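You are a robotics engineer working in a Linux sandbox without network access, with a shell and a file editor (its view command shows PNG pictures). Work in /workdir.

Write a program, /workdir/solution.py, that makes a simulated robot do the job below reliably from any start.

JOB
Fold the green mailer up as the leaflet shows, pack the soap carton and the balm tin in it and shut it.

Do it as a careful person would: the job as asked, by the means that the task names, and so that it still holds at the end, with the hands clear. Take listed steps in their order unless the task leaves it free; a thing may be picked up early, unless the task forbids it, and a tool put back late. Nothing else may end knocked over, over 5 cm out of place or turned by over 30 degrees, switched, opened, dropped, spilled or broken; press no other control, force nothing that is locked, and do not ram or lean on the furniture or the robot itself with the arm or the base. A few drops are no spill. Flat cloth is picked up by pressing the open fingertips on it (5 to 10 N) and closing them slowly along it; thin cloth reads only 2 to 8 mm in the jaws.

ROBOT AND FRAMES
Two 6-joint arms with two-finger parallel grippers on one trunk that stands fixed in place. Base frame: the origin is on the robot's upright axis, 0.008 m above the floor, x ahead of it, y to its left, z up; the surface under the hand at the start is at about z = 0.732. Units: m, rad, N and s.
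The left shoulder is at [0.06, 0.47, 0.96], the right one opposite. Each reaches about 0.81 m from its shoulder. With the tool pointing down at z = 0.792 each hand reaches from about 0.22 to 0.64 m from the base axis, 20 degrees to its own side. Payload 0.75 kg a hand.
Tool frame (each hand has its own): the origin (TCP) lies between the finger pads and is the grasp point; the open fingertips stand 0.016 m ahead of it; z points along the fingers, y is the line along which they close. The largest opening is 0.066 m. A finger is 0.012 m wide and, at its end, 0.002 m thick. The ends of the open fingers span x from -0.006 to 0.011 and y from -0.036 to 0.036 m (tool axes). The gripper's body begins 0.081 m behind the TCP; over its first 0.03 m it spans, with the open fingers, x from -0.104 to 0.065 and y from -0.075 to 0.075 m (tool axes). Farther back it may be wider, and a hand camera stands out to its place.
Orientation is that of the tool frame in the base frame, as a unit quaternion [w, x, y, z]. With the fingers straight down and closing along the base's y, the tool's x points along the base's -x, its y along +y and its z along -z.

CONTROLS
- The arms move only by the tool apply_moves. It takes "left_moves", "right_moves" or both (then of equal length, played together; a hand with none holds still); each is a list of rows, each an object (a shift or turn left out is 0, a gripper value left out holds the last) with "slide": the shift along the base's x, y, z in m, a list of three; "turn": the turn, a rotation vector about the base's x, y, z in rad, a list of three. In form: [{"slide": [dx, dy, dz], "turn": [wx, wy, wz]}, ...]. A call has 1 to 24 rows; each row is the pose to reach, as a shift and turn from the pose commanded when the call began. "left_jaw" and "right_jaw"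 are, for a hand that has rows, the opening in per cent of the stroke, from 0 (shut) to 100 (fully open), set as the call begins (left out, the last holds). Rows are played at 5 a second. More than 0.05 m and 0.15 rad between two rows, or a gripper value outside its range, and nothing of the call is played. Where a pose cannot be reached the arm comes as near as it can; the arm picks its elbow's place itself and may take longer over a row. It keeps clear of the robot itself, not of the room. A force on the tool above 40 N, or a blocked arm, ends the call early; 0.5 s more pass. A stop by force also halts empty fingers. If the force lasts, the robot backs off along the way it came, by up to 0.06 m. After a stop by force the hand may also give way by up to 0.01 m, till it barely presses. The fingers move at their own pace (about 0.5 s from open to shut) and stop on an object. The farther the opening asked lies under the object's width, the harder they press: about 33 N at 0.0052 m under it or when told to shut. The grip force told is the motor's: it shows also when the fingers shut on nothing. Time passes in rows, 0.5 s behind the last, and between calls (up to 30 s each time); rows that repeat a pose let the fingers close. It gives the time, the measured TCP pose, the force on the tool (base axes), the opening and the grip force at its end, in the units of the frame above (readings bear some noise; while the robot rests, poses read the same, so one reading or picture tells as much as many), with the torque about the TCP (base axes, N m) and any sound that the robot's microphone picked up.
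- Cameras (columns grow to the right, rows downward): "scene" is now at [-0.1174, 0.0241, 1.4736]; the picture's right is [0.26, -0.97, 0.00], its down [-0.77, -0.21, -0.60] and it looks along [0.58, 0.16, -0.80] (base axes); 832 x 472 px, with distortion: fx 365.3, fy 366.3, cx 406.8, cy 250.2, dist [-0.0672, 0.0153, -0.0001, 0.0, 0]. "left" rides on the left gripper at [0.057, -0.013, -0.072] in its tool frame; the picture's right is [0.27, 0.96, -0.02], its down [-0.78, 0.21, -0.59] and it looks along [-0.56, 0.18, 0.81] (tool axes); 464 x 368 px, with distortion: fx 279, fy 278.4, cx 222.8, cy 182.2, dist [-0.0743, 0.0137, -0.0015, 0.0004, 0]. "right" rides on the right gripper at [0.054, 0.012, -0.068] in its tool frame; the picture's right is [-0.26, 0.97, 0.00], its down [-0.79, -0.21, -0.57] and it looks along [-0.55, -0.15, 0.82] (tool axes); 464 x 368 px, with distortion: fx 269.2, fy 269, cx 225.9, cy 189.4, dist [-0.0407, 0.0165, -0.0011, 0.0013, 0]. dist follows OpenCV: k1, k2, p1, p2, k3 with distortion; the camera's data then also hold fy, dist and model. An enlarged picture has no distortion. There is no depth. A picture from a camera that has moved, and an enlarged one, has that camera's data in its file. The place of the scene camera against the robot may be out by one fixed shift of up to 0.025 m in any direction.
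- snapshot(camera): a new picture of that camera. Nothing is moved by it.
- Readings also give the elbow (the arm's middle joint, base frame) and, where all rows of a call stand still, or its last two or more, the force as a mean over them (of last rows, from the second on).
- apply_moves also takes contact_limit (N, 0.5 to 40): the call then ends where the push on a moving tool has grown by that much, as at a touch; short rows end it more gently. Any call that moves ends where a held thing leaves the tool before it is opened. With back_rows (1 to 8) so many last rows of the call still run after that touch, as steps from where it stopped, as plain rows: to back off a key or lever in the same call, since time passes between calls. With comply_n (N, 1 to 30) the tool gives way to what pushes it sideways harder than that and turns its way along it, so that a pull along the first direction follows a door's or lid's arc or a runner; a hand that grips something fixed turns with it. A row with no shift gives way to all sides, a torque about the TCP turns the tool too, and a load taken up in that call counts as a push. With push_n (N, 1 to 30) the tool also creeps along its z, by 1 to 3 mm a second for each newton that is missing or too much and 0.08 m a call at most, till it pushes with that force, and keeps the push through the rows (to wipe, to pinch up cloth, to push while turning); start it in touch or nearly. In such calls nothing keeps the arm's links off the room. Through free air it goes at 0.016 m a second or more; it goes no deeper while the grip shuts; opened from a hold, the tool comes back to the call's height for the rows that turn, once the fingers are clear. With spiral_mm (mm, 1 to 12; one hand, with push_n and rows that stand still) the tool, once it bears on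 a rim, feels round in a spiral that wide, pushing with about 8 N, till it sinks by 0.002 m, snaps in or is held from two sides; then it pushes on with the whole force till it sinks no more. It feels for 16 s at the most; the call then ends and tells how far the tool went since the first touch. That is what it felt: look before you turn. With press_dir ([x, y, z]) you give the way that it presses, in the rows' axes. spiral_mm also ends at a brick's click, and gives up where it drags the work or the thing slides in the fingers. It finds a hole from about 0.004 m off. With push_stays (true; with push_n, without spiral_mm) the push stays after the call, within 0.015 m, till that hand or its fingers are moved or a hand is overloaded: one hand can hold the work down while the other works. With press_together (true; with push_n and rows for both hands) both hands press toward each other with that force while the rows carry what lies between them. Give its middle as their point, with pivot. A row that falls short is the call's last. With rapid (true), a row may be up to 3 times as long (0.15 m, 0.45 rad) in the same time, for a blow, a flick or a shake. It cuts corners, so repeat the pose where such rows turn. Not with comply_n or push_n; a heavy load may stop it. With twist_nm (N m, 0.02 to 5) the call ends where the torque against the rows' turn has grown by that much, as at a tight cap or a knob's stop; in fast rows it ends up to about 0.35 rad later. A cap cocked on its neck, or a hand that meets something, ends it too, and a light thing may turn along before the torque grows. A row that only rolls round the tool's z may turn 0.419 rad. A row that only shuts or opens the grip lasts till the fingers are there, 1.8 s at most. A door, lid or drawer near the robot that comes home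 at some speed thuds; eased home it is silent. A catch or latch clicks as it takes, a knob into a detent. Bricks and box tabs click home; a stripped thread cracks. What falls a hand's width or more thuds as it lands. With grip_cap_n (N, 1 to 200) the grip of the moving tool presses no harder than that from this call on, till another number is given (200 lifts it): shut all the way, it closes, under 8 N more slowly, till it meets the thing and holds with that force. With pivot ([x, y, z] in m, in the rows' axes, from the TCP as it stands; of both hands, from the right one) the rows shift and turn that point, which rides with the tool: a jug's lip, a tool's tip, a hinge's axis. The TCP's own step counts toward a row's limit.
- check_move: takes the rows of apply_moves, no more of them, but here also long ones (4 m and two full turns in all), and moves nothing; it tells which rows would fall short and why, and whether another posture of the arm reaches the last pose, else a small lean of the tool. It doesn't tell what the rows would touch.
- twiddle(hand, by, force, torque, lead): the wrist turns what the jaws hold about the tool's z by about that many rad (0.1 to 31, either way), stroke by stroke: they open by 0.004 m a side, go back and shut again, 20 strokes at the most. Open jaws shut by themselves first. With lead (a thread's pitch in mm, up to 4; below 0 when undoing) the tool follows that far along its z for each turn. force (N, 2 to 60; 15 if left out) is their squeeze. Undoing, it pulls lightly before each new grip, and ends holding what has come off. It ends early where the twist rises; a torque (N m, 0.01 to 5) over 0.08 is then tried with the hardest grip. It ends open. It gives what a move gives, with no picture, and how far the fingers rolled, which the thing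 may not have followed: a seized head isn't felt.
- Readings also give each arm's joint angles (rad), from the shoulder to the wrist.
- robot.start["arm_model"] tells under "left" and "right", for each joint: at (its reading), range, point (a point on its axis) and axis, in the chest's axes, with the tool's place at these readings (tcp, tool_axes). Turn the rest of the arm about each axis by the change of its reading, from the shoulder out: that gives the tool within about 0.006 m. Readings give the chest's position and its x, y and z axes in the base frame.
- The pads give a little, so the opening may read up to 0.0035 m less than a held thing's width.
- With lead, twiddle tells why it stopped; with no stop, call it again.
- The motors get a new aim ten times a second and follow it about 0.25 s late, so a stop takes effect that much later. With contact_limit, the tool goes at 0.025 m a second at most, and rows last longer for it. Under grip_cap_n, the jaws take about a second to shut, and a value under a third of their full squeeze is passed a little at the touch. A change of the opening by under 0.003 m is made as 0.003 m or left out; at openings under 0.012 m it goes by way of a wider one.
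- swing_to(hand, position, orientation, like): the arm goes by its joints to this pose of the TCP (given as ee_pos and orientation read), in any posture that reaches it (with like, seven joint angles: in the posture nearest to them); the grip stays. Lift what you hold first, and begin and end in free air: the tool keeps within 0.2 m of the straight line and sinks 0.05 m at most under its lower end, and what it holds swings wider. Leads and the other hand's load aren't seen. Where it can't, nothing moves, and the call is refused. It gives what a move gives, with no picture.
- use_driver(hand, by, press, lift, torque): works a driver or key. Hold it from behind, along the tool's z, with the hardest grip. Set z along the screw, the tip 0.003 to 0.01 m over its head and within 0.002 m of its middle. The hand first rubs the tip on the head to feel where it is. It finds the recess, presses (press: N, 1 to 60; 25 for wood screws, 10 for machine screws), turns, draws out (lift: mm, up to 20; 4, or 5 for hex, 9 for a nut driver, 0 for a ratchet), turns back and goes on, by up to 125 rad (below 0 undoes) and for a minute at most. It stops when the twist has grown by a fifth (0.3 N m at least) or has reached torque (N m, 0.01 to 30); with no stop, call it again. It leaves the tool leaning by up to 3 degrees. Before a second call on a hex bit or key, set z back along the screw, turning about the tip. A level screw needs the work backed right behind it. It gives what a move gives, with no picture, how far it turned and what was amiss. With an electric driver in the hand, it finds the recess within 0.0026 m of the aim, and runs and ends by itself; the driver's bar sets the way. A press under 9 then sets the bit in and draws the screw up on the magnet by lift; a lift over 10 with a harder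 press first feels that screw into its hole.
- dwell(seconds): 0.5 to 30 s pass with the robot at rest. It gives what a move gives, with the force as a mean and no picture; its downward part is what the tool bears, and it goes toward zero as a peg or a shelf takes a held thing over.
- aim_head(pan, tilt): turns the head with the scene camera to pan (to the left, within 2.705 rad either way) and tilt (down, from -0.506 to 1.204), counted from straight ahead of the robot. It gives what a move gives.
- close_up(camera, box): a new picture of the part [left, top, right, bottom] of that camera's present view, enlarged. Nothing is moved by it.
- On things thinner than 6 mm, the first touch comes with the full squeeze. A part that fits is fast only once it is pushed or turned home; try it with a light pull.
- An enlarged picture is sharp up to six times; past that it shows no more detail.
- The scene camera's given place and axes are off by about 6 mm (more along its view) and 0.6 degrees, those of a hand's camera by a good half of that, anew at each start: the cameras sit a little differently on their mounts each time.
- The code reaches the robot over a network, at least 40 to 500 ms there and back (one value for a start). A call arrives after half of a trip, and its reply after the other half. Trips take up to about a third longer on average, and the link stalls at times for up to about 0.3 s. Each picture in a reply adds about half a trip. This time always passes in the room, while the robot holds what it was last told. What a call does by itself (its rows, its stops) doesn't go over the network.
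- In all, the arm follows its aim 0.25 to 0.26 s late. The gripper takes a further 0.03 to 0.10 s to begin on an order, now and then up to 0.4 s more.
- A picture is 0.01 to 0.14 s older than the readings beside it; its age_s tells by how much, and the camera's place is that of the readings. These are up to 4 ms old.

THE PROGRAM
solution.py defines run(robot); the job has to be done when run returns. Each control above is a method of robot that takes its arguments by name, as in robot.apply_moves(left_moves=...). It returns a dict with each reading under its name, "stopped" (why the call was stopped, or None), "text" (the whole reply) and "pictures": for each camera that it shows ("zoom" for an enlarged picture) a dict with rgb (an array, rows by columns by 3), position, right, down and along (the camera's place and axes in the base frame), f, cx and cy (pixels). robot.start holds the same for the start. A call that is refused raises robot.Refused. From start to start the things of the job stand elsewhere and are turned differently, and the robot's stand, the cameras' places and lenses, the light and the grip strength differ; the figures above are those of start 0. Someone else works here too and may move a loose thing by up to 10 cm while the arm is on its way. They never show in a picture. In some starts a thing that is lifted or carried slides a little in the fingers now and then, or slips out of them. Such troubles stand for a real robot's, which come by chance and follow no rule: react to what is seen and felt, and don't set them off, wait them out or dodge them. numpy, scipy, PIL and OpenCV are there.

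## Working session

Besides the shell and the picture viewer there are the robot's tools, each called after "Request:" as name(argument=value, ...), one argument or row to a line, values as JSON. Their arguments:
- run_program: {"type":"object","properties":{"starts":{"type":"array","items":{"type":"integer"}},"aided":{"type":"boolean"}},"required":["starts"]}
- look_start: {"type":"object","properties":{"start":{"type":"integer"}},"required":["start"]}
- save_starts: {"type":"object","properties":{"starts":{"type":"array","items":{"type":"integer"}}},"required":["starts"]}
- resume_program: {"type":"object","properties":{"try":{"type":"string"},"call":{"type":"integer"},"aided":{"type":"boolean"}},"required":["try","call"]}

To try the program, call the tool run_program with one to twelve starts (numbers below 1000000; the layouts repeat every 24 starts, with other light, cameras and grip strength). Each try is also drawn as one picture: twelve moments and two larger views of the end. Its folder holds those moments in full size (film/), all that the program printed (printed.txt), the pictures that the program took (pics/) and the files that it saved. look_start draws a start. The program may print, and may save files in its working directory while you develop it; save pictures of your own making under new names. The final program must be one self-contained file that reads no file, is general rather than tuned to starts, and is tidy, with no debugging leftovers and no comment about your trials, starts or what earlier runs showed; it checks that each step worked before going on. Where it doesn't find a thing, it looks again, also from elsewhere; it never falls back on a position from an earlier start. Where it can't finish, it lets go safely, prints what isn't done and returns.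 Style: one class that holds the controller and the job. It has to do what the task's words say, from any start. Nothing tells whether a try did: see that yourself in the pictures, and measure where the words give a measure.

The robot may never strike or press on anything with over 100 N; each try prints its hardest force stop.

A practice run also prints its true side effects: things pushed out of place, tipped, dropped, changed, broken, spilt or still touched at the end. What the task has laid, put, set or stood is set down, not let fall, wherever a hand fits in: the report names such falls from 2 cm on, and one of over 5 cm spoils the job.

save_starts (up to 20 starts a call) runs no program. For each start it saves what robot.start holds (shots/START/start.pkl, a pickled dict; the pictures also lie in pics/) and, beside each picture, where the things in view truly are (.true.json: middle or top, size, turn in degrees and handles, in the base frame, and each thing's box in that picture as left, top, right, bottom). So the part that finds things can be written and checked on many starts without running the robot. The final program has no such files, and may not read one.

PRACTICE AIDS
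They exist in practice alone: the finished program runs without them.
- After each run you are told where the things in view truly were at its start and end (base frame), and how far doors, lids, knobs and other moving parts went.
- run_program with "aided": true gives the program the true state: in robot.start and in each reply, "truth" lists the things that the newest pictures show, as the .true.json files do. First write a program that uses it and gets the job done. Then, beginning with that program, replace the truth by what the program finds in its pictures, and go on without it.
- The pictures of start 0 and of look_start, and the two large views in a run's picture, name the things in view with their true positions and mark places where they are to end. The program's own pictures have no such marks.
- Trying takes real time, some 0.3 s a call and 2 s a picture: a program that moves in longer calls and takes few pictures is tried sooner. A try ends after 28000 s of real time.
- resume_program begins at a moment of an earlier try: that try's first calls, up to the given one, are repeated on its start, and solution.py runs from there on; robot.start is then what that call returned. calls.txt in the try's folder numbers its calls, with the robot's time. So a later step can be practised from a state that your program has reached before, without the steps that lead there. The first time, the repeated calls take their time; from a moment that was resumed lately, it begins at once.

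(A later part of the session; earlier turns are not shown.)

Request:
run_program(
  starts=[25,34,28,30,32,35,36,37],
  aided=true,
)

```text
start 25: the program ran to its end; ended at 1032 s after 440 calls; force stops 0; side effects: none; picture: runs/092_start25/film.png
truly, at the start (base frame, m): green mailer middle [0.377, 0.041, 0.738], turned -134.0 degrees; soap carton middle [0.357, -0.359, 0.754], turned -40.0 degrees; green mailer inside top [0.38, 0.038, 0.74], turned -134.0 degrees; balm tin middle [0.383, -0.293, 0.753], turned 168.0 degrees; order board middle [0.376, -0.323, 0.741], turned -40.0 degrees; green mailer right lid wing middle [0.43, -0.157, 0.738], turned to 0.0 degrees (shut 90.0, open 0.0); green mailer right front ear middle [0.235, 0.019, 0.738], turned to -0.0 degrees (shut 90.0, open 0.0); green mailer right outer wall middle [0.29, -0.049, 0.738], turned to -0.0 degrees (shut 90.0, open 0.0); green mailer right wall top middle [0.266, -0.074, 0.738], turned to 0.0 degrees (shut 90.0, open 0.0); green mailer tuck flap middle [0.562, -0.138, 0.738], turned to -0.0 degrees (shut 90.0, open 0.0); green mailer front wall middle [0.314, 0.102, 0.738], turned to 0.0 degrees (shut 90.0, open 0.0); green mailer right inner wall middle [0.242, -0.099, 0.738], turned to 0.0 degrees (shut 90.0, open 0.0); green mailer right back ear middle [0.36, -0.102, 0.738], turned to 0.0 degrees (shut 90.0, open 0.0); green mailer lid middle [0.503, -0.081, 0.738], turned to -0.0 degrees (shut 90.0, open 0.0); green mailer back wall middle [0.441, -0.021, 0.738], turned to -0.0 degrees (shut 90.0, open 0.0); green mailer left front ear middle [0.395, 0.184, 0.738], turned to -0.0 degrees (shut 90.0, open 0.0)
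truly, at the end (base frame, m): green mailer middle [0.335, 0.117, 0.738], turned -88.0 degrees; soap carton middle [0.331, 0.148, 0.75], turned -179.0 degrees; green mailer inside top [0.339, 0.117, 0.74], turned -88.0 degrees; balm tin middle [0.328, 0.085, 0.749], turned 51.0 degrees; order board middle [0.377, -0.323, 0.741], turned -40.0 degrees; green mailer left wall top middle [0.331, 0.207, 0.802], turned to 81.1 degrees (shut 90.0, open 0.0); green mailer right wall top middle [0.339, 0.027, 0.802], turned to 80.5 degrees (shut 90.0, open 0.0); green mailer left outer wall middle [0.331, 0.211, 0.77], turned to 89.6 degrees (shut 90.0, open 0.0); green mailer left inner wall middle [0.331, 0.203, 0.771], turned to 98.1 degrees (shut 90.0, open 0.0); green mailer left lid wing middle [0.333, 0.199, 0.776], turned to 89.1 degrees (shut 90.0, open 0.0); green mailer right outer wall middle [0.339, 0.024, 0.77], turned to 89.6 degrees (shut 90.0, open 0.0); green mailer right front ear middle [0.307, 0.026, 0.769], turned to 89.5 degrees (shut 90.0, open 0.0); green mailer right inner wall middle [0.339, 0.031, 0.772], turned to 98.7 degrees (shut 90.0, open 0.0); green mailer right lid wing middle [0.34, 0.035, 0.776], turned to 89.1 degrees (shut 90.0, open 0.0); green mailer lid middle [0.335, 0.117, 0.799], turned to 91.2 degrees (shut 90.0, open 0.0); green mailer back wall middle [0.391, 0.119, 0.77], turned to 91.2 degrees (shut 90.0, open 0.0)
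truly, parts that move: green mailer right lid wing turns from 90 (shut) to 0 (open) degrees: 0 at the start, -24.9 to 148.9 on the way, 89.1 at the end; green mailer right front ear turns from 90 (shut) to 0 (open) degrees: -0 at the start, -7 to 150.7 on the way, 89.5 at the end; green mailer right outer wall turns from 90 (shut) to 0 (open) degrees: -0 at the start, -1.6 to 90.4 on the way, 89.6 at the end; green mailer right wall top turns from 90 (shut) to 0 (open) degrees: 0 at the start, 0 to 92 on the way, 80.5 at the end; green mailer tuck flap turns from 90 (shut) to 0 (open) degrees: -0 at the start, -0.3 to 136.9 on the way, 88.4 at the end; green mailer front wall turns from 90 (shut) to 0 (open) degrees: 0 at the start, 0 to 139.8 on the way, 89.2 at the end; green mailer right inner wall turns from 90 (shut) to 0 (open) degrees: 0 at the start, 0 to 109.6 on the way, 98.7 at the end; green mailer right back ear turns from 90 (shut) to 0 (open) degrees: 0 at the start, -4 to 149.5 on the way, 89.5 at the end

start 34: the program ran to its end; ended at 984 s after 434 calls; force stops 0; side effects: none; picture: runs/092_start34/film.png
truly, at the start (base frame, m): green mailer middle [0.331, 0.165, 0.737], turned -88.0 degrees; soap carton middle [0.331, -0.12, 0.755], turned 168.0 degrees; green mailer inside top [0.335, 0.165, 0.738], turned -88.0 degrees; balm tin middle [0.357, -0.193, 0.754], turned -92.0 degrees; green mailer back wall middle [0.419, 0.168, 0.737], turned to -0.0 degrees (shut 90.0, open 0.0); green mailer left back ear middle [0.414, 0.283, 0.737], turned to 0.0 degrees (shut 90.0, open 0.0); green mailer left outer wall middle [0.327, 0.29, 0.737], turned to -0.0 degrees (shut 90.0, open 0.0); green mailer left wall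 top middle [0.326, 0.325, 0.737], turned to 0.0 degrees (shut 90.0, open 0.0); green mailer front wall middle [0.243, 0.163, 0.737], turned to 0.0 degrees (shut 90.0, open 0.0); green mailer lid middle [0.505, 0.17, 0.737], turned to -0.0 degrees (shut 90.0, open 0.0); green mailer left front ear middle [0.241, 0.277, 0.737], turned to -0.0 degrees (shut 90.0, open 0.0); green mailer left lid wing middle [0.502, 0.275, 0.737], turned to 0.0 degrees (shut 90.0, open 0.0); green mailer left inner wall middle [0.325, 0.359, 0.737], turned to 0.0 degrees (shut 90.0, open 0.0); green mailer right back ear middle [0.421, 0.053, 0.737], turned to 0.0 degrees (shut 90.0, open 0.0); green mailer right outer wall middle [0.335, 0.04, 0.737], turned to -0.0 degrees (shut 90.0, open 0.0); green mailer right front ear middle [0.248, 0.048, 0.737], turned to -0.0 degrees (shut 90.0, open 0.0)
truly, at the end (base frame, m): green mailer middle [0.343, 0.115, 0.737], turned -86.0 degrees; soap carton middle [0.341, 0.15, 0.749], turned 3.0 degrees; green mailer inside top [0.347, 0.115, 0.738], turned -86.0 degrees; balm tin middle [0.346, 0.082, 0.748], turned 153.0 degrees; order board middle [0.353, -0.161, 0.74], turned -167.0 degrees; green mailer left wall top middle [0.338, 0.205, 0.8], turned to 83.5 degrees (shut 90.0, open 0.0); green mailer right wall top middle [0.349, 0.025, 0.801], turned to 79.9 degrees (shut 90.0, open 0.0); green mailer left outer wall middle [0.338, 0.208, 0.769], turned to 89.6 degrees (shut 90.0, open 0.0); green mailer left inner wall middle [0.338, 0.201, 0.77], turned to 95.8 degrees (shut 90.0, open 0.0); green mailer left lid wing middle [0.339, 0.197, 0.774], turned to 89.1 degrees (shut 90.0, open 0.0); green mailer right outer wall middle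 [0.349, 0.022, 0.769], turned to 89.6 degrees (shut 90.0, open 0.0); green mailer right front ear middle [0.317, 0.023, 0.768], turned to 89.5 degrees (shut 90.0, open 0.0); green mailer right inner wall middle [0.349, 0.029, 0.77], turned to 99.3 degrees (shut 90.0, open 0.0); green mailer right lid wing middle [0.349, 0.034, 0.774], turned to 92.2 degrees (shut 90.0, open 0.0); green mailer lid middle [0.344, 0.115, 0.798], turned to 91.2 degrees (shut 90.0, open 0.0); green mailer back wall middle [0.399, 0.118, 0.769], turned to 91.2 degrees (shut 90.0, open 0.0)
truly, parts that move: green mailer back wall turns from 90 (shut) to 0 (open) degrees: -0 at the start, -0.1 to 135.8 on the way, 91.2 at the end; green mailer left back ear turns from 90 (shut) to 0 (open) degrees: 0 at the start, -1.9 to 142.2 on the way, 89.5 at the end; green mailer left outer wall turns from 90 (shut) to 0 (open) degrees: -0 at the start, -0 to 90.4 on the way, 89.6 at the end; green mailer left wall top turns from 90 (shut) to 0 (open) degrees: 0 at the start, -0.1 to 99.1 on the way, 83.5 at the end; green mailer front wall turns from 90 (shut) to 0 (open) degrees: 0 at the start, 0 to 139.5 on the way, 89.2 at the end; green mailer lid turns from 90 (shut) to 0 (open) degrees: -0 at the start, -47 to 91.2 on the way, 91.2 at the end; green mailer left front ear turns from 90 (shut) to 0 (open) degrees: -0 at the start, -6.7 to 164.4 on the way, 89.5 at the end; green mailer left lid wing turns from 90 (shut) to 0 (open) degrees: 0 at the start, 0 to 148.9 on the way, 89.1 at the end

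start 28: the program ran to its end; ended at 1090 s after 439 calls; force stops 0; side effects: none; picture: runs/092_start28/film.png
truly, at the start (base frame, m): green mailer middle [0.341, 0.19, 0.745], turned -110.0 degrees; soap carton middle [0.351, -0.153, 0.761], turned -112.0 degrees; green mailer inside top [0.345, 0.188, 0.746], turned -110.0 degrees; balm tin middle [0.466, -0.157, 0.76], turned -74.0 degrees; order board middle [0.404, -0.157, 0.747], turned -98.0 degrees; green mailer right inner wall middle [0.275, 0.007, 0.745], turned to 0.0 degrees (shut 90.0, open 0.0); green mailer right wall top middle [0.286, 0.039, 0.745], turned to 0.0 degrees (shut 90.0, open 0.0); green mailer right front ear middle [0.22, 0.111, 0.745], turned to -0.0 degrees (shut 90.0, open 0.0); green mailer right outer wall middle [0.298, 0.072, 0.745], turned to -0.0 degrees (shut 90.0, open 0.0); green mailer right back ear middle [0.383, 0.052, 0.745], turned to 0.0 degrees (shut 90.0, open 0.0); green mailer front wall middle [0.258, 0.219, 0.745], turned to 0.0 degrees (shut 90.0, open 0.0); green mailer right lid wing middle [0.469, 0.031, 0.745], turned to 0.0 degrees (shut 90.0, open 0.0); green mailer back wall middle [0.424, 0.16, 0.745], turned to -0.0 degrees (shut 90.0, open 0.0); green mailer left front ear middle [0.298, 0.327, 0.745], turned to -0.0 degrees (shut 90.0, open 0.0); green mailer left outer wall middle [0.383, 0.307, 0.745], turned to -0.0 degrees (shut 90.0, open 0.0); green mailer left back ear middle [0.461, 0.268, 0.745], turned to 0.0 degrees (shut 90.0, open 0.0)
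truly, at the end (base frame, m): green mailer middle [0.329, 0.112, 0.745], turned -88.0 degrees; soap carton middle [0.33, 0.15, 0.756], turned -4.0 degrees; green mailer inside top [0.333, 0.112, 0.746], turned -88.0 degrees; balm tin middle [0.331, 0.078, 0.755], turned 169.0 degrees; order board middle [0.408, -0.155, 0.747], turned -97.0 degrees; green mailer left wall top middle [0.325, 0.202, 0.808], turned to 81.2 degrees (shut 90.0, open 0.0); green mailer right wall top middle [0.332, 0.021, 0.808], turned to 82.4 degrees (shut 90.0, open 0.0); green mailer left outer wall middle [0.325, 0.205, 0.776], turned to 89.6 degrees (shut 90.0, open 0.0); green mailer right outer wall middle [0.333, 0.018, 0.776], turned to 89.6 degrees (shut 90.0, open 0.0); green mailer left inner wall middle [0.326, 0.198, 0.778], turned to 98.1 degrees (shut 90.0, open 0.0); green mailer left lid wing middle [0.327, 0.194, 0.782], turned to 89.4 degrees (shut 90.0, open 0.0); green mailer right front ear middle [0.301, 0.02, 0.775], turned to 89.5 degrees (shut 90.0, open 0.0); green mailer right inner wall middle [0.332, 0.025, 0.778], turned to 96.8 degrees (shut 90.0, open 0.0); green mailer right lid wing middle [0.333, 0.03, 0.782], turned to 90.6 degrees (shut 90.0, open 0.0); green mailer lid middle [0.329, 0.112, 0.805], turned to 91.1 degrees (shut 90.0, open 0.0); green mailer back wall middle [0.385, 0.114, 0.776], turned to 91.2 degrees (shut 90.0, open 0.0)
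truly, parts that move: green mailer right inner wall turns from 90 (shut) to 0 (open) degrees: 0 at the start, 0 to 110.5 on the way, 96.8 at the end; green mailer right wall top turns from 90 (shut) to 0 (open) degrees: 0 at the start, 0 to 93.7 on the way, 82.4 at the end; green mailer right front ear turns from 90 (shut) to 0 (open) degrees: -0 at the start, -7.4 to 150.5 on the way, 89.5 at the end; green mailer right outer wall turns from 90 (shut) to 0 (open) degrees: -0 at the start, -0.7 to 90.4 on the way, 89.6 at the end; green mailer right back ear turns from 90 (shut) to 0 (open) degrees: 0 at the start, -3.8 to 147.5 on the way, 89.5 at the end; green mailer front wall turns from 90 (shut) to 0 (open) degrees: 0 at the start, 0 to 140 on the way, 89.2 at the end; green mailer right lid wing turns from 90 (shut) to 0 (open) degrees: 0 at the start, -29.7 to 152.7 on the way, 90.6 at the end; green mailer back wall turns from 90 (shut) to 0 (open) degrees: -0 at the start, -0.1 to 135.9 on the way, 91.2 at the end

start 30: the program ran to its end; ended at 1051 s after 441 calls; force stops 0; side effects: none; picture: runs/092_start30/film.png
truly, at the start (base frame, m): green mailer middle [0.312, 0.223, 0.744], turned -89.0 degrees; soap carton middle [0.3, -0.069, 0.761], turned 103.0 degrees; green mailer inside top [0.316, 0.223, 0.745], turned -89.0 degrees; balm tin middle [0.39, -0.097, 0.759], turned 86.0 degrees; green mailer right inner wall middle [0.314, 0.029, 0.744], turned to 0.0 degrees (shut 90.0, open 0.0); green mailer right wall top middle [0.314, 0.063, 0.744], turned to 0.0 degrees (shut 90.0, open 0.0); order board middle [0.338, -0.08, 0.746], turned -88.0 degrees; green mailer right outer wall middle [0.313, 0.098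, 0.744], turned to -0.0 degrees (shut 90.0, open 0.0); green mailer left outer wall middle [0.311, 0.348, 0.744], turned to -0.0 degrees (shut 90.0, open 0.0); green mailer left back ear middle [0.397, 0.339, 0.744], turned to 0.0 degrees (shut 90.0, open 0.0); green mailer back wall middle [0.4, 0.224, 0.744], turned to -0.0 degrees (shut 90.0, open 0.0); green mailer left wall top middle [0.31, 0.383, 0.744], turned to 0.0 degrees (shut 90.0, open 0.0); green mailer right front ear middle [0.226, 0.107, 0.744], turned to -0.0 degrees (shut 90.0, open 0.0); green mailer left inner wall middle [0.31, 0.417, 0.744], turned to 0.0 degrees (shut 90.0, open 0.0); green mailer left front ear middle [0.224, 0.337, 0.744], turned to -0.0 degrees (shut 90.0, open 0.0); green mailer right back ear middle [0.4, 0.109, 0.744], turned to 0.0 degrees (shut 90.0, open 0.0)
truly, at the end (base frame, m): green mailer middle [0.328, 0.122, 0.744], turned -88.0 degrees; soap carton middle [0.326, 0.159, 0.756], turned 2.0 degrees; green mailer inside top [0.332, 0.122, 0.745], turned -88.0 degrees; balm tin middle [0.328, 0.089, 0.754], turned -28.0 degrees; order board middle [0.339, -0.08, 0.746], turned -88.0 degrees; green mailer left wall top middle [0.325, 0.212, 0.807], turned to 82.2 degrees (shut 90.0, open 0.0); green mailer right wall top middle [0.332, 0.031, 0.807], turned to 80.2 degrees (shut 90.0, open 0.0); green mailer left outer wall middle [0.325, 0.215, 0.776], turned to 89.6 degrees (shut 90.0, open 0.0); green mailer left inner wall middle [0.325, 0.208, 0.777], turned to 97.1 degrees (shut 90.0, open 0.0); green mailer left lid wing middle [0.326, 0.204, 0.781], turned to 89.1 degrees (shut 90.0, open 0.0); green mailer right outer wall middle [0.332, 0.028,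 0.776], turned to 89.6 degrees (shut 90.0, open 0.0); green mailer right front ear middle [0.3, 0.03, 0.774], turned to 89.5 degrees (shut 90.0, open 0.0); green mailer right inner wall middle [0.332, 0.035, 0.777], turned to 99.0 degrees (shut 90.0, open 0.0); green mailer right lid wing middle [0.332, 0.039, 0.781], turned to 89.1 degrees (shut 90.0, open 0.0); green mailer lid middle [0.329, 0.122, 0.805], turned to 91.2 degrees (shut 90.0, open 0.0); green mailer back wall middle [0.384, 0.124, 0.775], turned to 91.2 degrees (shut 90.0, open 0.0)
truly, parts that move: green mailer right inner wall turns from 90 (shut) to 0 (open) degrees: 0 at the start, 0 to 108.7 on the way, 99 at the end; green mailer right wall top turns from 90 (shut) to 0 (open) degrees: 0 at the start, 0 to 91.6 on the way, 80.2 at the end; green mailer right outer wall turns from 90 (shut) to 0 (open) degrees: -0 at the start, -0.8 to 90.4 on the way, 89.6 at the end; green mailer left outer wall turns from 90 (shut) to 0 (open) degrees: -0 at the start, -0 to 90.4 on the way, 89.6 at the end; green mailer left back ear turns from 90 (shut) to 0 (open) degrees: 0 at the start, -1.3 to 144.9 on the way, 89.5 at the end; green mailer back wall turns from 90 (shut) to 0 (open) degrees: -0 at the start, -0 to 136.1 on the way, 91.2 at the end; green mailer left wall top turns from 90 (shut) to 0 (open) degrees: 0 at the start, 0 to 99.2 on the way, 82.2 at the end; green mailer right front ear turns from 90 (shut) to 0 (open) degrees: -0 at the start, -7 to 147.9 on the way, 89.5 at the end

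start 32: the program ran to its end; ended at 1055 s after 445 calls; force stops 0; side effects: none; picture: runs/092_start32/film.png
truly, at the start (base frame, m): green mailer middle [0.295, 0.204, 0.734], turned -49.0 degrees; soap carton middle [0.39, -0.247, 0.75], turned 82.0 degrees; green mailer inside top [0.298, 0.207, 0.735], turned -49.0 degrees; balm tin middle [0.365, -0.153, 0.749], turned -127.0 degrees; green mailer back wall middle [0.362, 0.262, 0.734], turned to -0.0 degrees (shut 90.0, open 0.0); green mailer right back ear middle [0.436, 0.174, 0.734], turned to 0.0 degrees (shut 90.0, open 0.0); green mailer right outer wall middle [0.377, 0.11, 0.734], turned to -0.0 degrees (shut 90.0, open 0.0); green mailer lid middle [0.427, 0.318, 0.734], turned to -0.0 degrees (shut 90.0, open 0.0); green mailer right lid wing middle [0.497, 0.239, 0.734], turned to 0.0 degrees (shut 90.0, open 0.0); green mailer right wall top middle [0.4, 0.083, 0.734], turned to 0.0 degrees (shut 90.0, open 0.0); order board middle [0.373, -0.207, 0.736], turned 23.0 degrees; green mailer left back ear middle [0.286, 0.348, 0.734], turned to 0.0 degrees (shut 90.0, open 0.0); green mailer front wall middle [0.229, 0.147, 0.734], turned to 0.0 degrees (shut 90.0, open 0.0); green mailer right front ear middle [0.305, 0.061, 0.734], turned to -0.0 degrees (shut 90.0, open 0.0); green mailer left outer wall middle [0.214, 0.299, 0.734], turned to -0.0 degrees (shut 90.0, open 0.0); green mailer right inner wall middle [0.422, 0.057, 0.734], turned to 0.0 degrees (shut 90.0, open 0.0)
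truly, at the end (base frame, m): green mailer middle [0.351, 0.119, 0.734], turned -89.0 degrees; soap carton middle [0.352, 0.156, 0.746], turned -180.0 degrees; green mailer inside top [0.355, 0.119, 0.735], turned -89.0 degrees; balm tin middle [0.355, 0.088, 0.744], turned 94.0 degrees; order board middle [0.373, -0.207, 0.736], turned 23.0 degrees; green mailer left wall top middle [0.349, 0.209, 0.797], turned to 83.1 degrees (shut 90.0, open 0.0); green mailer right wall top middle [0.353, 0.029, 0.797], turned to 80.1 degrees (shut 90.0, open 0.0); green mailer left outer wall middle [0.349, 0.213, 0.765], turned to 89.6 degrees (shut 90.0, open 0.0); green mailer left inner wall middle [0.35, 0.205, 0.766], turned to 96.2 degrees (shut 90.0, open 0.0); green mailer left lid wing middle [0.35, 0.201, 0.771], turned to 89.1 degrees (shut 90.0, open 0.0); green mailer right outer wall middle [0.353, 0.026, 0.765], turned to 89.6 degrees (shut 90.0, open 0.0); green mailer right front ear middle [0.321, 0.028, 0.764], turned to 89.5 degrees (shut 90.0, open 0.0); green mailer right inner wall middle [0.353, 0.033, 0.767], turned to 99.1 degrees (shut 90.0, open 0.0); green mailer right lid wing middle [0.353, 0.037, 0.771], turned to 90.2 degrees (shut 90.0, open 0.0); green mailer lid middle [0.351, 0.119, 0.794], turned to 91.2 degrees (shut 90.0, open 0.0); green mailer front wall middle [0.294, 0.118, 0.765], turned to 89.2 degrees (shut 90.0, open 0.0)
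truly, parts that move: green mailer back wall turns from 90 (shut) to 0 (open) degrees: -0 at the start, -0 to 136 on the way, 91.2 at the end; green mailer right back ear turns from 90 (shut) to 0 (open) degrees: 0 at the start, -3.8 to 150.4 on the way, 89.5 at the end; green mailer right outer wall turns from 90 (shut) to 0 (open) degrees: -0 at the start, -0.2 to 90.4 on the way, 89.6 at the end; green mailer lid turns from 90 (shut) to 0 (open) degrees: -0 at the start, -46.4 to 91.2 on the way, 91.2 at the end; green mailer right lid wing turns from 90 (shut) to 0 (open) degrees: 0 at the start, -30 to 151.9 on the way, 90.2 at the end; green mailer right wall top turns from 90 (shut) to 0 (open) degrees: 0 at the start, 0 to 91.2 on the way, 80.1 at the end; green mailer left back ear turns from 90 (shut) to 0 (open) degrees: 0 at the start, -1.9 to 143.3 on the way, 89.5 at the end; green mailer front wall turns from 90 (shut) to 0 (open) degrees: 0 at the start, 0 to 139.9 on the way, 89.2 at the end

start 35: the program ran to its end; ended at 1156 s after 440 calls; force stops 0; side effects: none; picture: runs/092_start35/film.png
truly, at the start (base frame, m): green mailer middle [0.275, 0.033, 0.744], turned -94.0 degrees; soap carton middle [0.365, -0.319, 0.761], turned -160.0 degrees; green mailer inside top [0.279, 0.033, 0.746], turned -94.0 degrees; balm tin middle [0.283, -0.321, 0.761], turned -10.0 degrees; order board middle [0.335, -0.325, 0.747], turned 96.0 degrees; green mailer back wall middle [0.363, 0.027, 0.744], turned to -0.0 degrees (shut 90.0, open 0.0); green mailer left back ear middle [0.37, 0.141, 0.744], turned to 0.0 degrees (shut 90.0, open 0.0); green mailer lid middle [0.449, 0.02, 0.744], turned to -0.0 degrees (shut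 90.0, open 0.0); green mailer left outer wall middle [0.284, 0.158, 0.744], turned to -0.0 degrees (shut 90.0, open 0.0); green mailer left lid wing middle [0.457, 0.125, 0.744], turned to 0.0 degrees (shut 90.0, open 0.0); green mailer right back ear middle [0.352, -0.088, 0.744], turned to 0.0 degrees (shut 90.0, open 0.0); green mailer left wall top middle [0.287, 0.193, 0.744], turned to 0.0 degrees (shut 90.0, open 0.0); green mailer right lid wing middle [0.441, -0.085, 0.744], turned to 0.0 degrees (shut 90.0, open 0.0); green mailer right outer wall middle [0.265, -0.091, 0.744], turned to -0.0 degrees (shut 90.0, open 0.0); green mailer tuck flap middle [0.531, 0.014, 0.744], turned to -0.0 degrees (shut 90.0, open 0.0); green mailer left front ear middle [0.197, 0.154, 0.744], turned to -0.0 degrees (shut 90.0, open 0.0)
truly, at the end (base frame, m): green mailer middle [0.33, 0.112, 0.744], turned -87.0 degrees; soap carton middle [0.332, 0.15, 0.756], turned -3.0 degrees; green mailer inside top [0.334, 0.113, 0.746], turned -87.0 degrees; balm tin middle [0.331, 0.08, 0.755], turned 172.0 degrees; order board middle [0.335, -0.325, 0.747], turned 96.0 degrees; green mailer left wall top middle [0.325, 0.202, 0.808], turned to 82.3 degrees (shut 90.0, open 0.0); green mailer right wall top middle [0.335, 0.022, 0.808], turned to 80.9 degrees (shut 90.0, open 0.0); green mailer left outer wall middle [0.324, 0.206, 0.776], turned to 89.6 degrees (shut 90.0, open 0.0); green mailer left inner wall middle [0.325, 0.199, 0.777], turned to 96.9 degrees (shut 90.0, open 0.0); green mailer left lid wing middle [0.326, 0.195, 0.782], turned to 89.1 degrees (shut 90.0, open 0.0); green mailer right outer wall middle [0.335, 0.019, 0.776], turned to 89.6 degrees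 (shut 90.0, open 0.0); green mailer right front ear middle [0.303, 0.021, 0.775], turned to 89.5 degrees (shut 90.0, open 0.0); green mailer right inner wall middle [0.335, 0.026, 0.777], turned to 98.4 degrees (shut 90.0, open 0.0); green mailer right lid wing middle [0.335, 0.03, 0.782], turned to 89.4 degrees (shut 90.0, open 0.0); green mailer lid middle [0.33, 0.112, 0.805], turned to 91.1 degrees (shut 90.0, open 0.0); green mailer back wall middle [0.385, 0.116, 0.776], turned to 91.2 degrees (shut 90.0, open 0.0)
truly, parts that move: green mailer back wall turns from 90 (shut) to 0 (open) degrees: -0 at the start, -0 to 136 on the way, 91.2 at the end; green mailer left back ear turns from 90 (shut) to 0 (open) degrees: 0 at the start, -2 to 142.5 on the way, 89.5 at the end; green mailer lid turns from 90 (shut) to 0 (open) degrees: -0 at the start, -46.9 to 91.2 on the way, 91.1 at the end; green mailer left outer wall turns from 90 (shut) to 0 (open) degrees: -0 at the start, -0 to 90.4 on the way, 89.6 at the end; green mailer left lid wing turns from 90 (shut) to 0 (open) degrees: 0 at the start, 0 to 148.6 on the way, 89.1 at the end; green mailer right back ear turns from 90 (shut) to 0 (open) degrees: 0 at the start, -3.8 to 147.5 on the way, 89.5 at the end; green mailer left wall top turns from 90 (shut) to 0 (open) degrees: 0 at the start, -0.1 to 99.2 on the way, 82.3 at the end; green mailer right lid wing turns from 90 (shut) to 0 (open) degrees: 0 at the start, -30.1 to 150.6 on the way, 89.4 at the end

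start 36: the program ran to its end; ended at 1044 s after 462 calls; force stops 0; side effects: none; picture: runs/092_start36/film.png
truly, at the start (base frame, m): green mailer middle [0.358, 0.235, 0.736], turned -101.0 degrees; soap carton middle [0.508, -0.197, 0.752], turned 97.0 degrees; green mailer inside top [0.362, 0.234, 0.738], turned -101.0 degrees; balm tin middle [0.427, -0.168, 0.751], turned 14.0 degrees; green mailer back wall middle [0.445, 0.218, 0.736], turned to -0.0 degrees (shut 90.0, open 0.0); green mailer left outer wall middle [0.383, 0.357, 0.736], turned to -0.0 degrees (shut 90.0, open 0.0); green mailer front wall middle [0.272, 0.252, 0.736], turned to 0.0 degrees (shut 90.0, open 0.0); green mailer left back ear middle [0.466, 0.331, 0.736], turned to 0.0 degrees (shut 90.0, open 0.0); green mailer left wall top middle [0.39, 0.392, 0.736], turned to 0.0 degrees (shut 90.0, open 0.0); green mailer left front ear middle [0.296, 0.365, 0.736], turned to -0.0 degrees (shut 90.0, open 0.0); green mailer right inner wall middle [0.32, 0.045, 0.736], turned to 0.0 degrees (shut 90.0, open 0.0); green mailer left inner wall middle [0.396, 0.425, 0.736], turned to 0.0 degrees (shut 90.0, open 0.0); green mailer right outer wall middle [0.334, 0.112, 0.736], turned to -0.0 degrees (shut 90.0, open 0.0); green mailer lid middle [0.529, 0.201, 0.736], turned to -0.0 degrees (shut 90.0, open 0.0); green mailer right back ear middle [0.421, 0.105, 0.736], turned to 0.0 degrees (shut 90.0, open 0.0); green mailer left lid wing middle [0.55, 0.304, 0.736], turned to 0.0 degrees (shut 90.0, open 0.0)
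truly, at the end (base frame, m): green mailer middle [0.308, 0.068, 0.736], turned -39.0 degrees; soap carton middle [0.282, 0.084, 0.747], turned 52.0 degrees; green mailer inside top [0.31, 0.071, 0.738], turned -39.0 degrees; balm tin middle [0.331, 0.046, 0.746], turned -54.0 degrees; order board middle [0.471, -0.178, 0.738], turned 60.0 degrees; green mailer right wall top middle [0.378, 0.012, 0.8], turned to 80.4 degrees (shut 90.0, open 0.0); green mailer right outer wall middle [0.381, 0.01, 0.768], turned to 89.6 degrees (shut 90.0, open 0.0); green mailer right inner wall middle [0.375, 0.014, 0.769], turned to 98.9 degrees (shut 90.0, open 0.0); green mailer front wall middle [0.272, 0.024, 0.767], turned to 89.5 degrees (shut 90.0, open 0.0); green mailer right lid wing middle [0.438, 0.064, 0.85], turned to -13.6 degrees (shut 90.0, open 0.0); green mailer left lid wing middle [0.268, 0.187, 0.853], turned to 12.1 degrees (shut 90.0, open 0.0); green mailer tuck flap middle [0.348, 0.118, 0.915], turned to 83.3 degrees (shut 90.0, open 0.0); green mailer back wall middle [0.343, 0.112, 0.768], turned to 90.5 degrees (shut 90.0, open 0.0); green mailer lid middle [0.353, 0.125, 0.851], turned to -18.3 degrees (shut 90.0, open 0.0); green mailer left wall top middle [0.237, 0.124, 0.8], turned to 81.5 degrees (shut 90.0, open 0.0); green mailer left inner wall middle [0.24, 0.122, 0.769], turned to 97.7 degrees (shut 90.0, open 0.0)
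truly, parts that move: green mailer back wall turns from 90 (shut) to 0 (open) degrees: -0 at the start, -0.1 to 135.5 on the way, 90.5 at the end; green mailer left outer wall turns from 90 (shut) to 0 (open) degrees: -0 at the start, -0 to 90.4 on the way, 89.6 at the end; green mailer front wall turns from 90 (shut) to 0 (open) degrees: 0 at the start, 0 to 139.7 on the way, 89.5 at the end; green mailer left back ear turns from 90 (shut) to 0 (open) degrees: 0 at the start, -1.5 to 142.8 on the way, 89.5 at the end; green mailer left wall top turns from 90 (shut) to 0 (open) degrees: 0 at the start, -0.1 to 99.1 on the way, 81.5 at the end; green mailer left front ear turns from 90 (shut) to 0 (open) degrees: -0 at the start, -6.7 to 167.2 on the way, 89.5 at the end; green mailer right inner wall turns from 90 (shut) to 0 (open) degrees: 0 at the start, 0 to 100.8 on the way, 98.9 at the end; green mailer left inner wall turns from 90 (shut) to 0 (open) degrees: 0 at the start, 0 to 109.7 on the way, 97.7 at the end

start 37: the program ran to its end; ended at 1145 s after 436 calls; force stops 0; side effects: none; picture: runs/092_start37/film.png
truly, at the start (base frame, m): green mailer middle [0.251, 0.177, 0.731], turned -100.0 degrees; soap carton middle [0.408, -0.084, 0.749], turned -101.0 degrees; green mailer inside top [0.255, 0.176, 0.733], turned -100.0 degrees; balm tin middle [0.42, -0.192, 0.748], turned -51.0 degrees; order board middle [0.414, -0.124, 0.734], turned -159.0 degrees; green mailer left lid wing middle [0.441, 0.251, 0.731], turned to 0.0 degrees (shut 90.0, open 0.0); green mailer left back ear middle [0.356, 0.275, 0.731], turned to 0.0 degrees (shut 90.0, open 0.0); green mailer lid middle [0.423, 0.147, 0.731], turned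 to -0.0 degrees (shut 90.0, open 0.0); green mailer left wall top middle [0.278, 0.334, 0.731], turned to 0.0 degrees (shut 90.0, open 0.0); green mailer left inner wall middle [0.284, 0.368, 0.731], turned to 0.0 degrees (shut 90.0, open 0.0); green mailer right lid wing middle [0.405, 0.043, 0.731], turned to 0.0 degrees (shut 90.0, open 0.0); green mailer left outer wall middle [0.272, 0.3, 0.731], turned to -0.0 degrees (shut 90.0, open 0.0); green mailer tuck flap middle [0.504, 0.133, 0.731], turned to -0.0 degrees (shut 90.0, open 0.0); green mailer back wall middle [0.338, 0.162, 0.731], turned to -0.0 degrees (shut 90.0, open 0.0); green mailer right back ear middle [0.317, 0.049, 0.731], turned to 0.0 degrees (shut 90.0, open 0.0); green mailer right inner wall middle [0.218, -0.015, 0.731], turned to 0.0 degrees (shut 90.0, open 0.0)
truly, at the end (base frame, m): green mailer middle [0.342, 0.117, 0.731], turned -87.0 degrees; soap carton middle [0.34, 0.156, 0.744], turned -178.0 degrees; green mailer inside top [0.346, 0.118, 0.733], turned -87.0 degrees; balm tin middle [0.344, 0.083, 0.742], turned -176.0 degrees; order board middle [0.414, -0.124, 0.734], turned -159.0 degrees; green mailer left wall top middle [0.337, 0.207, 0.795], turned to 83.0 degrees (shut 90.0, open 0.0); green mailer right wall top middle [0.348, 0.027, 0.795], turned to 80.2 degrees (shut 90.0, open 0.0); green mailer left outer wall middle [0.337, 0.211, 0.763], turned to 89.6 degrees (shut 90.0, open 0.0); green mailer left inner wall middle [0.337, 0.204, 0.764], turned to 96.3 degrees (shut 90.0, open 0.0); green mailer left lid wing middle [0.338, 0.199, 0.769], turned to 90.1 degrees (shut 90.0, open 0.0); green mailer right outer wall middle [0.348, 0.024, 0.763], turned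 to 89.6 degrees (shut 90.0, open 0.0); green mailer right front ear middle [0.316, 0.026, 0.762], turned to 89.5 degrees (shut 90.0, open 0.0); green mailer right inner wall middle [0.347, 0.031, 0.765], turned to 99.1 degrees (shut 90.0, open 0.0); green mailer right lid wing middle [0.348, 0.035, 0.769], turned to 89.1 degrees (shut 90.0, open 0.0); green mailer lid middle [0.342, 0.117, 0.792], turned to 91.1 degrees (shut 90.0, open 0.0); green mailer back wall middle [0.398, 0.121, 0.763], turned to 91.2 degrees (shut 90.0, open 0.0)
truly, parts that move: green mailer left lid wing turns from 90 (shut) to 0 (open) degrees: 0 at the start, 0 to 151.8 on the way, 90.1 at the end; green mailer left back ear turns from 90 (shut) to 0 (open) degrees: 0 at the start, -1.9 to 144.9 on the way, 89.5 at the end; green mailer lid turns from 90 (shut) to 0 (open) degrees: -0 at the start, -46.1 to 91.2 on the way, 91.1 at the end; green mailer left wall top turns from 90 (shut) to 0 (open) degrees: 0 at the start, -0.5 to 99.2 on the way, 83 at the end; green mailer left inner wall turns from 90 (shut) to 0 (open) degrees: 0 at the start, -0.1 to 99 on the way, 96.3 at the end; green mailer right lid wing turns from 90 (shut) to 0 (open) degrees: 0 at the start, -29.8 to 148.2 on the way, 89.1 at the end; green mailer left outer wall turns from 90 (shut) to 0 (open) degrees: -0 at the start, -0 to 90.4 on the way, 89.6 at the end; green mailer tuck flap turns from 90 (shut) to 0 (open) degrees: -0 at the start, -1.4 to 140.9 on the way, 88.5 at the end
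```

```bash
cd /workdir; ./rs 092 12; grep -n "=====" runs/092_start36/log.txt | tail -5
```

```text
## runs/092_start25 440 ===== shut
261  !tight lean_lid rq1 -0.0
281 lock_side !heard: click, click
312 lock_side !heard: click, click
440  ! The mailer is folded, packed and shut.
## runs/092_start28 439 ===== shut
279 lock_side !heard: click, click
311 lock_side !heard: click, click
439  ! The mailer is folded, packed and shut.
## runs/092_start30 441 ===== shut
282 lock_side !heard: click, click
311 lock_side !heard: click, click
311 lock_side !heard: click, click
441  ! The mailer is folded, packed and shut.
## runs/092_start32 445 ===== shut
224  !tight lift_side lq5 -0.03
270 lock_side !heard: click, click
297  !heard in swing_to ['heard: click, click']
336  ! Trouble: the fingers missed the balm tin
445  ! The mailer is folded, packed and shut.
## runs/092_start34 434 ===== shut
177  !tight bend_wall rq1 0.03
204  !tight withdraw rq1 0.03
275 lock_side !heard: click, click
303  !heard in swing_to ['heard: click, click']
374 hand !NOFIT 41/78 [0. 0. 0.]
434  ! The mailer is folded, packed and shut.
## runs/092_start35 440 ===== shut
8 hand !NOFIT 0/0 [0. 0. 0.]
282 lock_side !heard: click, click
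313 jaws !heard: click, click
440  ! The mailer is folded, packed and shut.
## runs/092_start36 394 ===== fold_tuck
239  !tight lift_side lq5 -0.02
285 lock_side !heard: click, click
317 lock_side !heard: click, click
406  ! Trouble: the left wing does not stay folded
428  !tight sweep lq5 -0.07
430  !tight sweep lq5 -0.1
433  ! Trouble: the left wing does not stay folded
443  !tight swing rq1 -0.24
446  !tight take rq1 -0.45
447  !tight take rq1 -0.68
448  !tight jaws rq1 -0.68
448  ! Trouble: the fingers missed the tuck
## runs/092_start37 436 ===== shut
8 hand !NOFIT 19/19 [0. 0. 0.]
173  !tight bend_wall rq1 0.03
189  !tight jaws rq1 0.03
261 lock_side !heard: click, click
327  ! Trouble: the fingers missed the balm tin
436  ! The mailer is folded, packed and shut.
300:318 ===== fold_left_side
308:326 ===== clear_tray
325:346 ===== pack_soap_carton
342:365 ===== pack_balm_tin
367:394 ===== fold_tuck
```

```bash
cd /workdir; ./lg 092_36 365 462 210
```

```text
365 swing r 250,-255,230 e-1,-1,0 F1,12,0 w65.3 g0 M346,99,-48,t0 f=89 lid=-23 tuck=22
365 ===== pack_balm_tin
367 swing l -91,-33,117 e-1,-2,2 F2,-1,4 w39.6 g0 M346,99,-48,t0 b=89 f=89 lid=-23 tuck=22
368 fit 148/153 346,95,734,-48 off -0,4,0,0 t0 lid=-24 tuck=23
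369 handfit 63/72 [ 0.7 -0.1  0.2]
370 take l -90,-17,83 e0,2,1 F0,-1,4 w39.6 g0 M346,99,-48,t0 b=89 f=89 lid=-23 tuck=22
371 take l -90,0,35 e0,0,-1 F3,-2,4 w39.6 g0 M346,99,-48,t0 b=89 f=89 lid=-23
372 jaws l -90,0,34 e0,0,-2 F6,-3,6 w8.6 g21 M346,99,-48,t0 b=89 f=89 lid=-23
373 carry l -91,0,35 e-1,0,-1 F9,7,-9 w8.6 g21 M351,123,-86,t0 b=89 f=89 lid=-23
374 jaws l -90,0,36 e0,0,0 F9,7,-6 w27.7 g0 M351,123,-86,t0 b=89 f=89 lid=-23
375 withdraw l -90,-32,124 e0,0,-1 F0,0,-8 w27.7 g0 M351,123,-86,t0 b=89 f=89 lid=-23 tuck=22
377 swing l -173,104,159 e-2,1,-1 F-1,1,3 w43.6 g0 M351,123,-86,t0 b=89 f=89 lid=-23 tuck=22
378 fit 186/218 352,120,734,-87 off -1,3,0,1 t0 lid=-25 tuck=24
379 handfit 67/96 [-0.1  1.1 -0.5]
380 take l -136,98,152 e0,0,-2 F0,11,-8 w43.6 g0 M351,123,-86,t0 b=89 f=89 lid=-23 tuck=22
381 take l -68,92,141 e0,0,2 F-3,-10,6 w43.6 g0 M351,123,-86,t0 b=89 f=89 lid=-23 tuck=22
382 jaws l -68,94,142 e0,2,2 F-3,-9,4 w2.0 g21 M351,123,-86,t0 b=89 f=89 lid=-23 tuck=22
383 lean_lid l -68,73,148 e0,3,2 F0,10,-7 w2.0 g21 M351,123,-86,t0 b=90 f=89 lid=-10 tuck=22
385 swing r 167,68,207 e2,2,-1 F5,-10,4 w27.4 g0 M351,123,-86,t0 b=90 f=89 lid=-10 tuck=22
386 fit 155/190 352,119,734,-87 off -1,4,0,1 t0 lid=-9 tuck=23
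387 handfit 63/88 [ 1.  -0.2 -0.2]
388 take r 129,67,210 e-1,-2,2 F7,-10,4 w27.4 g0 M351,123,-86,t0 b=90 lid=-10 tuck=22
389 take r 56,69,209 e1,1,1 F9,-10,5 w27.4 g0 M351,123,-87,t0 b=90 lid=-10 tuck=22
390 jaws r 55,70,208 e0,2,0 F6,-8,4 w2.0 g21 M352,123,-86,t0 b=90 lid=-10 tuck=22
392 fold_tuck r 55,52,150 e0,1,2 F8,-10,6 w2.0 g21 M359,123,-85,t0 RW=-28 b=91 lid=-8 tuck=139
394 fold_tuck r 55,44,182 e0,3,0 F-8,11,-2 w2.0 g21 M358,122,-85,t0 RW=-14 b=91 lid=-9 tuck=84
394 ===== fold_tuck
395 jaws l -68,73,149 e0,3,3 F2,6,-5 w31.0 g0 M358,122,-85,t0 RW=-14 b=91 lid=-9 tuck=84
396 withdraw l -170,75,179 e0,1,0 F1,3,-8 w31.0 g0 M358,122,-85,t0 RW=-14 b=91 lid=-9 tuck=84
397 swing l -183,96,145 e-1,1,1 F1,-9,3 w0.0 g17 M358,122,-85,t0 RW=-14 b=91 lid=-9 tuck=84
398 fit 173/209 359,119,734,-86 off -1,3,0,1 t0 lid=-5 tuck=82 RW=-11
399 sweep l -151,92,134 e-1,1,1 F-1,4,4 w0.0 g17 M358,122,-85,t0 RW=-14 lid=-9 tuck=84
401 sweep l -48,43,125 e0,0,0 F-4,-8,4 w0.0 g16 M322,99,-64,t2 LW=11 RW=-14 b=91 lid=-18 tuck=92
403 sweep l -202,14,147 e2,-2,0 F0,10,-8 w0.0 g16 M319,100,-62,t2 LW=11 RW=-14 b=91 f=90 lid=-17 tuck=92
406 fit 161/194 323,95,734,-64 off -4,5,4,2 t2 lid=-16 tuck=92 LW=9 RW=-14
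406 ! Trouble: the left wing does not stay folded
407 relax l -187,129,148 e1,-1,0 F2,9,-8 w0.0 g17 M319,100,-62,t2 LW=11 RW=-14 b=91 lid=-17 tuck=92
408 relax r 57,54,180 e0,0,0 F3,-8,-1 w2.3 g21 M319,100,-62,t2 LW=11 RW=-14 b=91 lid=-17 tuck=92
409 withdraw l -227,143,175 e0,-3,1 F1,-1,-8 w0.0 g16 M319,100,-62,t2 LW=11 RW=-14 b=91 f=90 lid=-17 tuck=92
410 jaws r 57,55,181 e0,0,1 F2,-9,1 w19.1 g0 M319,100,-62,t0 LW=11 RW=-14 b=91 f=90 lid=-17 tuck=84
411 withdraw r 161,13,187 e2,1,-4 F-1,11,-9 w19.1 g0 M320,99,-63,t0 LW=11 RW=-14 b=91 lid=-17 tuck=84
413 swing l -343,169,231 e2,-2,1 F-1,1,-5 w0.0 g16 M320,99,-63,t0 LW=11 RW=-14 b=91 f=90 lid=-17 tuck=84
415 swing r 322,-152,230 e2,0,1 F-2,12,0 w19.1 g0 M320,99,-63,t0 LW=11 RW=-14 tuck=84
416 fit 209/222 320,96,734,-63 off -0,3,0,0 t0 lid=-14 tuck=82 LW=10 RW=-14
417 swing r 172,48,185 e0,1,-2 F-1,-15,5 w28.4 g0 M320,99,-63,t0 LW=11 RW=-14 b=91 f=90 lid=-17 tuck=84
418 fit 207/224 320,96,734,-63 off -0,3,0,0 t0 lid=-14 tuck=82 LW=10 RW=-14
419 handfit 99/113 [ 0.6  0.1 -0.1]
420 take r 135,47,188 e-2,-1,1 F1,-17,4 w28.4 g0 M320,99,-63,t0 LW=11 RW=-14 b=91 f=90 lid=-17 tuck=84
421 take r 63,48,188 e1,1,1 F3,-17,4 w28.4 g0 M320,99,-63,t0 LW=11 RW=-14 b=91 f=90 lid=-17 tuck=84
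422 jaws r 63,49,188 e1,1,1 F3,-7,3 w2.0 g21 M320,99,-63,t0 LW=11 RW=-14 b=91 f=90 lid=-18 tuck=82
424 swing l -183,97,137 e-1,-2,-3 F2,3,6 w0.0 g16 M320,100,-63,t0 LW=11 RW=-14 b=91 lid=-17 tuck=83
425 fit 195/204 321,96,734,-63 off -1,4,1,0 t0 lid=-15 tuck=82 LW=10 RW=-13
426 sweep l -150,99,127 e0,0,0 F-5,-6,5 w0.0 g17 M321,100,-63,t0 LW=11 RW=-14 lid=-17 tuck=83
426 !tight sweep lq5 0.01
428 sweep l -48,52,127 e0,0,0 F-6,-4,7 w0.0 g16 M309,66,-39,t1 LW=12 RW=-14 b=90 lid=-19 tuck=83
428 !tight sweep lq5 -0.07
430 sweep l -203,27,153 e1,0,0 F5,6,-9 w0.0 g17 M306,68,-38,t2 LW=12 RW=-14 b=90 f=90 lid=-18 tuck=83
430 !tight sweep lq5 -0.1
433 fit 162/200 310,64,734,-39 off -3,4,3,1 t2 lid=-16 tuck=83 LW=15 RW=-14
433 ! Trouble: the left wing does not stay folded
434 relax l -186,139,153 e1,1,1 F2,4,1 w0.0 g17 M307,68,-38,t2 LW=12 RW=-14 b=90 f=90 lid=-18 tuck=83
434 !tight relax lq5 0.01
435 relax r 67,52,188 e2,0,0 F-5,-18,3 w3.0 g21 M307,68,-38,t2 LW=12 RW=-14 b=90 f=90 lid=-18 tuck=83
436 withdraw l -225,155,180 e0,-1,1 F2,-3,-7 w0.0 g17 M307,68,-38,t2 LW=12 RW=-14 b=90 f=90 lid=-18 tuck=83
436 !tight withdraw lq2 0.01
437 jaws r 67,53,189 e2,2,1 F-4,-17,6 w19.1 g0 M308,68,-39,t0 LW=12 RW=-14 b=90 f=90 lid=-18 tuck=83
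438 withdraw r 169,7,193 e3,0,-6 F8,18,-7 w19.1 g0 M308,68,-39,t0 LW=12 RW=-14 b=90 lid=-18 tuck=83
440 swing l -251,329,228 e1,-3,-2 F-6,-6,-5 w0.0 g16 M308,68,-39,t0 RW=-14 b=90 f=90 lid=-18 tuck=83
440 !tight swing lq2 0.02
441 swing r 219,-237,230 e0,2,0 F4,12,2 w19.1 g0 M308,68,-39,t0 LW=12 RW=-14 f=90 lid=-18 tuck=83
442 fit 210/216 309,65,734,-39 off -1,3,0,-0 t0 lid=-16 tuck=82 LW=12 RW=-14
443 swing r 147,-19,303 e0,-7,112 F0,2,-3 w28.1 g0 M308,68,-39,t0 LW=12 RW=-14 b=90 f=90 lid=-18 tuck=83
443 !tight swing rq1 -0.24
444 fit 209/216 309,65,734,-39 off -1,3,0,-0 t0 lid=-16 tuck=82 LW=12 RW=-14
445 handfit 29/44 [-0.1 -0.1 -0.3]
446 take r 116,-13,317 e-21,-64,129 F5,13,-4 w28.1 g0 M308,68,-39,t0 LW=12 RW=-14 b=90 f=90 lid=-18 tuck=83
446 !tight take rq1 -0.45
447 take r 50,-1,347 e-12,-52,160 F5,23,-2 w28.1 g0 M308,68,-39,t0 LW=12 RW=-14 b=90 f=90 lid=-18 tuck=83
447 !tight take rq1 -0.68
448 jaws r 50,-2,348 e-12,-53,160 F5,26,-2 w0.0 g16 M308,68,-39,t0 LW=12 RW=-14 b=90 f=90 lid=-18 tuck=83
448 !tight jaws rq1 -0.68
448 ! Trouble: the fingers missed the tuck
449 relax l -247,331,229 e0,0,0 F-6,-5,-4 w0.0 g17 M308,68,-39,t0 LW=12 RW=-14 b=90 f=90 lid=-18 tuck=83
450 relax r 52,9,307 e2,11,-41 F-2,-9,1 w0.0 g16 M308,68,-39,t0 LW=12 RW=-14 b=90 f=90 lid=-18 tuck=83
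450 !tight relax rq1 -0.66
451 withdraw l -247,332,285 e0,0,2 F0,0,-8 w0.0 g16 M308,68,-39,t0 LW=12 RW=-14 b=90 f=90 lid=-18 tuck=83
452 jaws r 51,10,304 e2,11,-43 F-1,-9,0 w20.1 g0 M308,68,-39,t0 LW=12 RW=-14 b=90 f=90 lid=-18 tuck=83
452 !tight jaws rq1 -0.3
452 !refused apply_moves None row 2 steps farther than a row can; nothing moved
454 withdraw r 51,8,322 e0,-2,17 F1,6,-6 w20.1 g0 M308,68,-39,t0 LW=12 RW=-14 b=90 f=90 lid=-18 tuck=83
454 !tight withdraw rq1 -0.43
454 ! Trouble: row 2 steps farther than a row can; nothing moved
455 relax l -247,331,287 e0,0,2 F0,1,-7 w0.0 g16 M308,68,-39,t0 LW=12 RW=-14 b=90 f=90 lid=-18 tuck=83
456 relax r 50,1,347 e-1,-6,25 F4,22,-2 w20.1 g0 M308,68,-39,t0 LW=12 RW=-14 b=90 f=90 lid=-18 tuck=83
456 !tight relax rq1 -0.43
457 withdraw r 93,-13,355 e-3,-21,22 F-2,-4,-3 w20.1 g0 M308,68,-39,t0 LW=12 RW=-14 b=90 f=90 lid=-18 tuck=83
457 !tight withdraw rq1 -0.45
458 withdraw l -247,331,343 e0,0,3 F-6,-5,-8 w0.0 g17 M308,68,-39,t0 LW=12 RW=-14 b=90 f=90 lid=-18 tuck=83
459 swing l -247,335,233 e0,1,3 F0,1,6 w0.0 g17 M308,68,-39,t0 LW=12 RW=-14 b=90 f=90 lid=-18 tuck=83
460 swing r 220,-214,107 e2,28,-123 F4,13,-3 w20.1 g0 M308,68,-39,t0 LW=12 RW=-14 b=90 f=90 lid=-18 tuck=83
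460 !tight swing rq1 -0.43
461 fit 208/216 309,65,734,-39 off -1,3,0,-0 t0 lid=-16 tuck=82 LW=12 RW=-14
461 ! Not done: fold the left wing, fold the right wing, shut the lid
```

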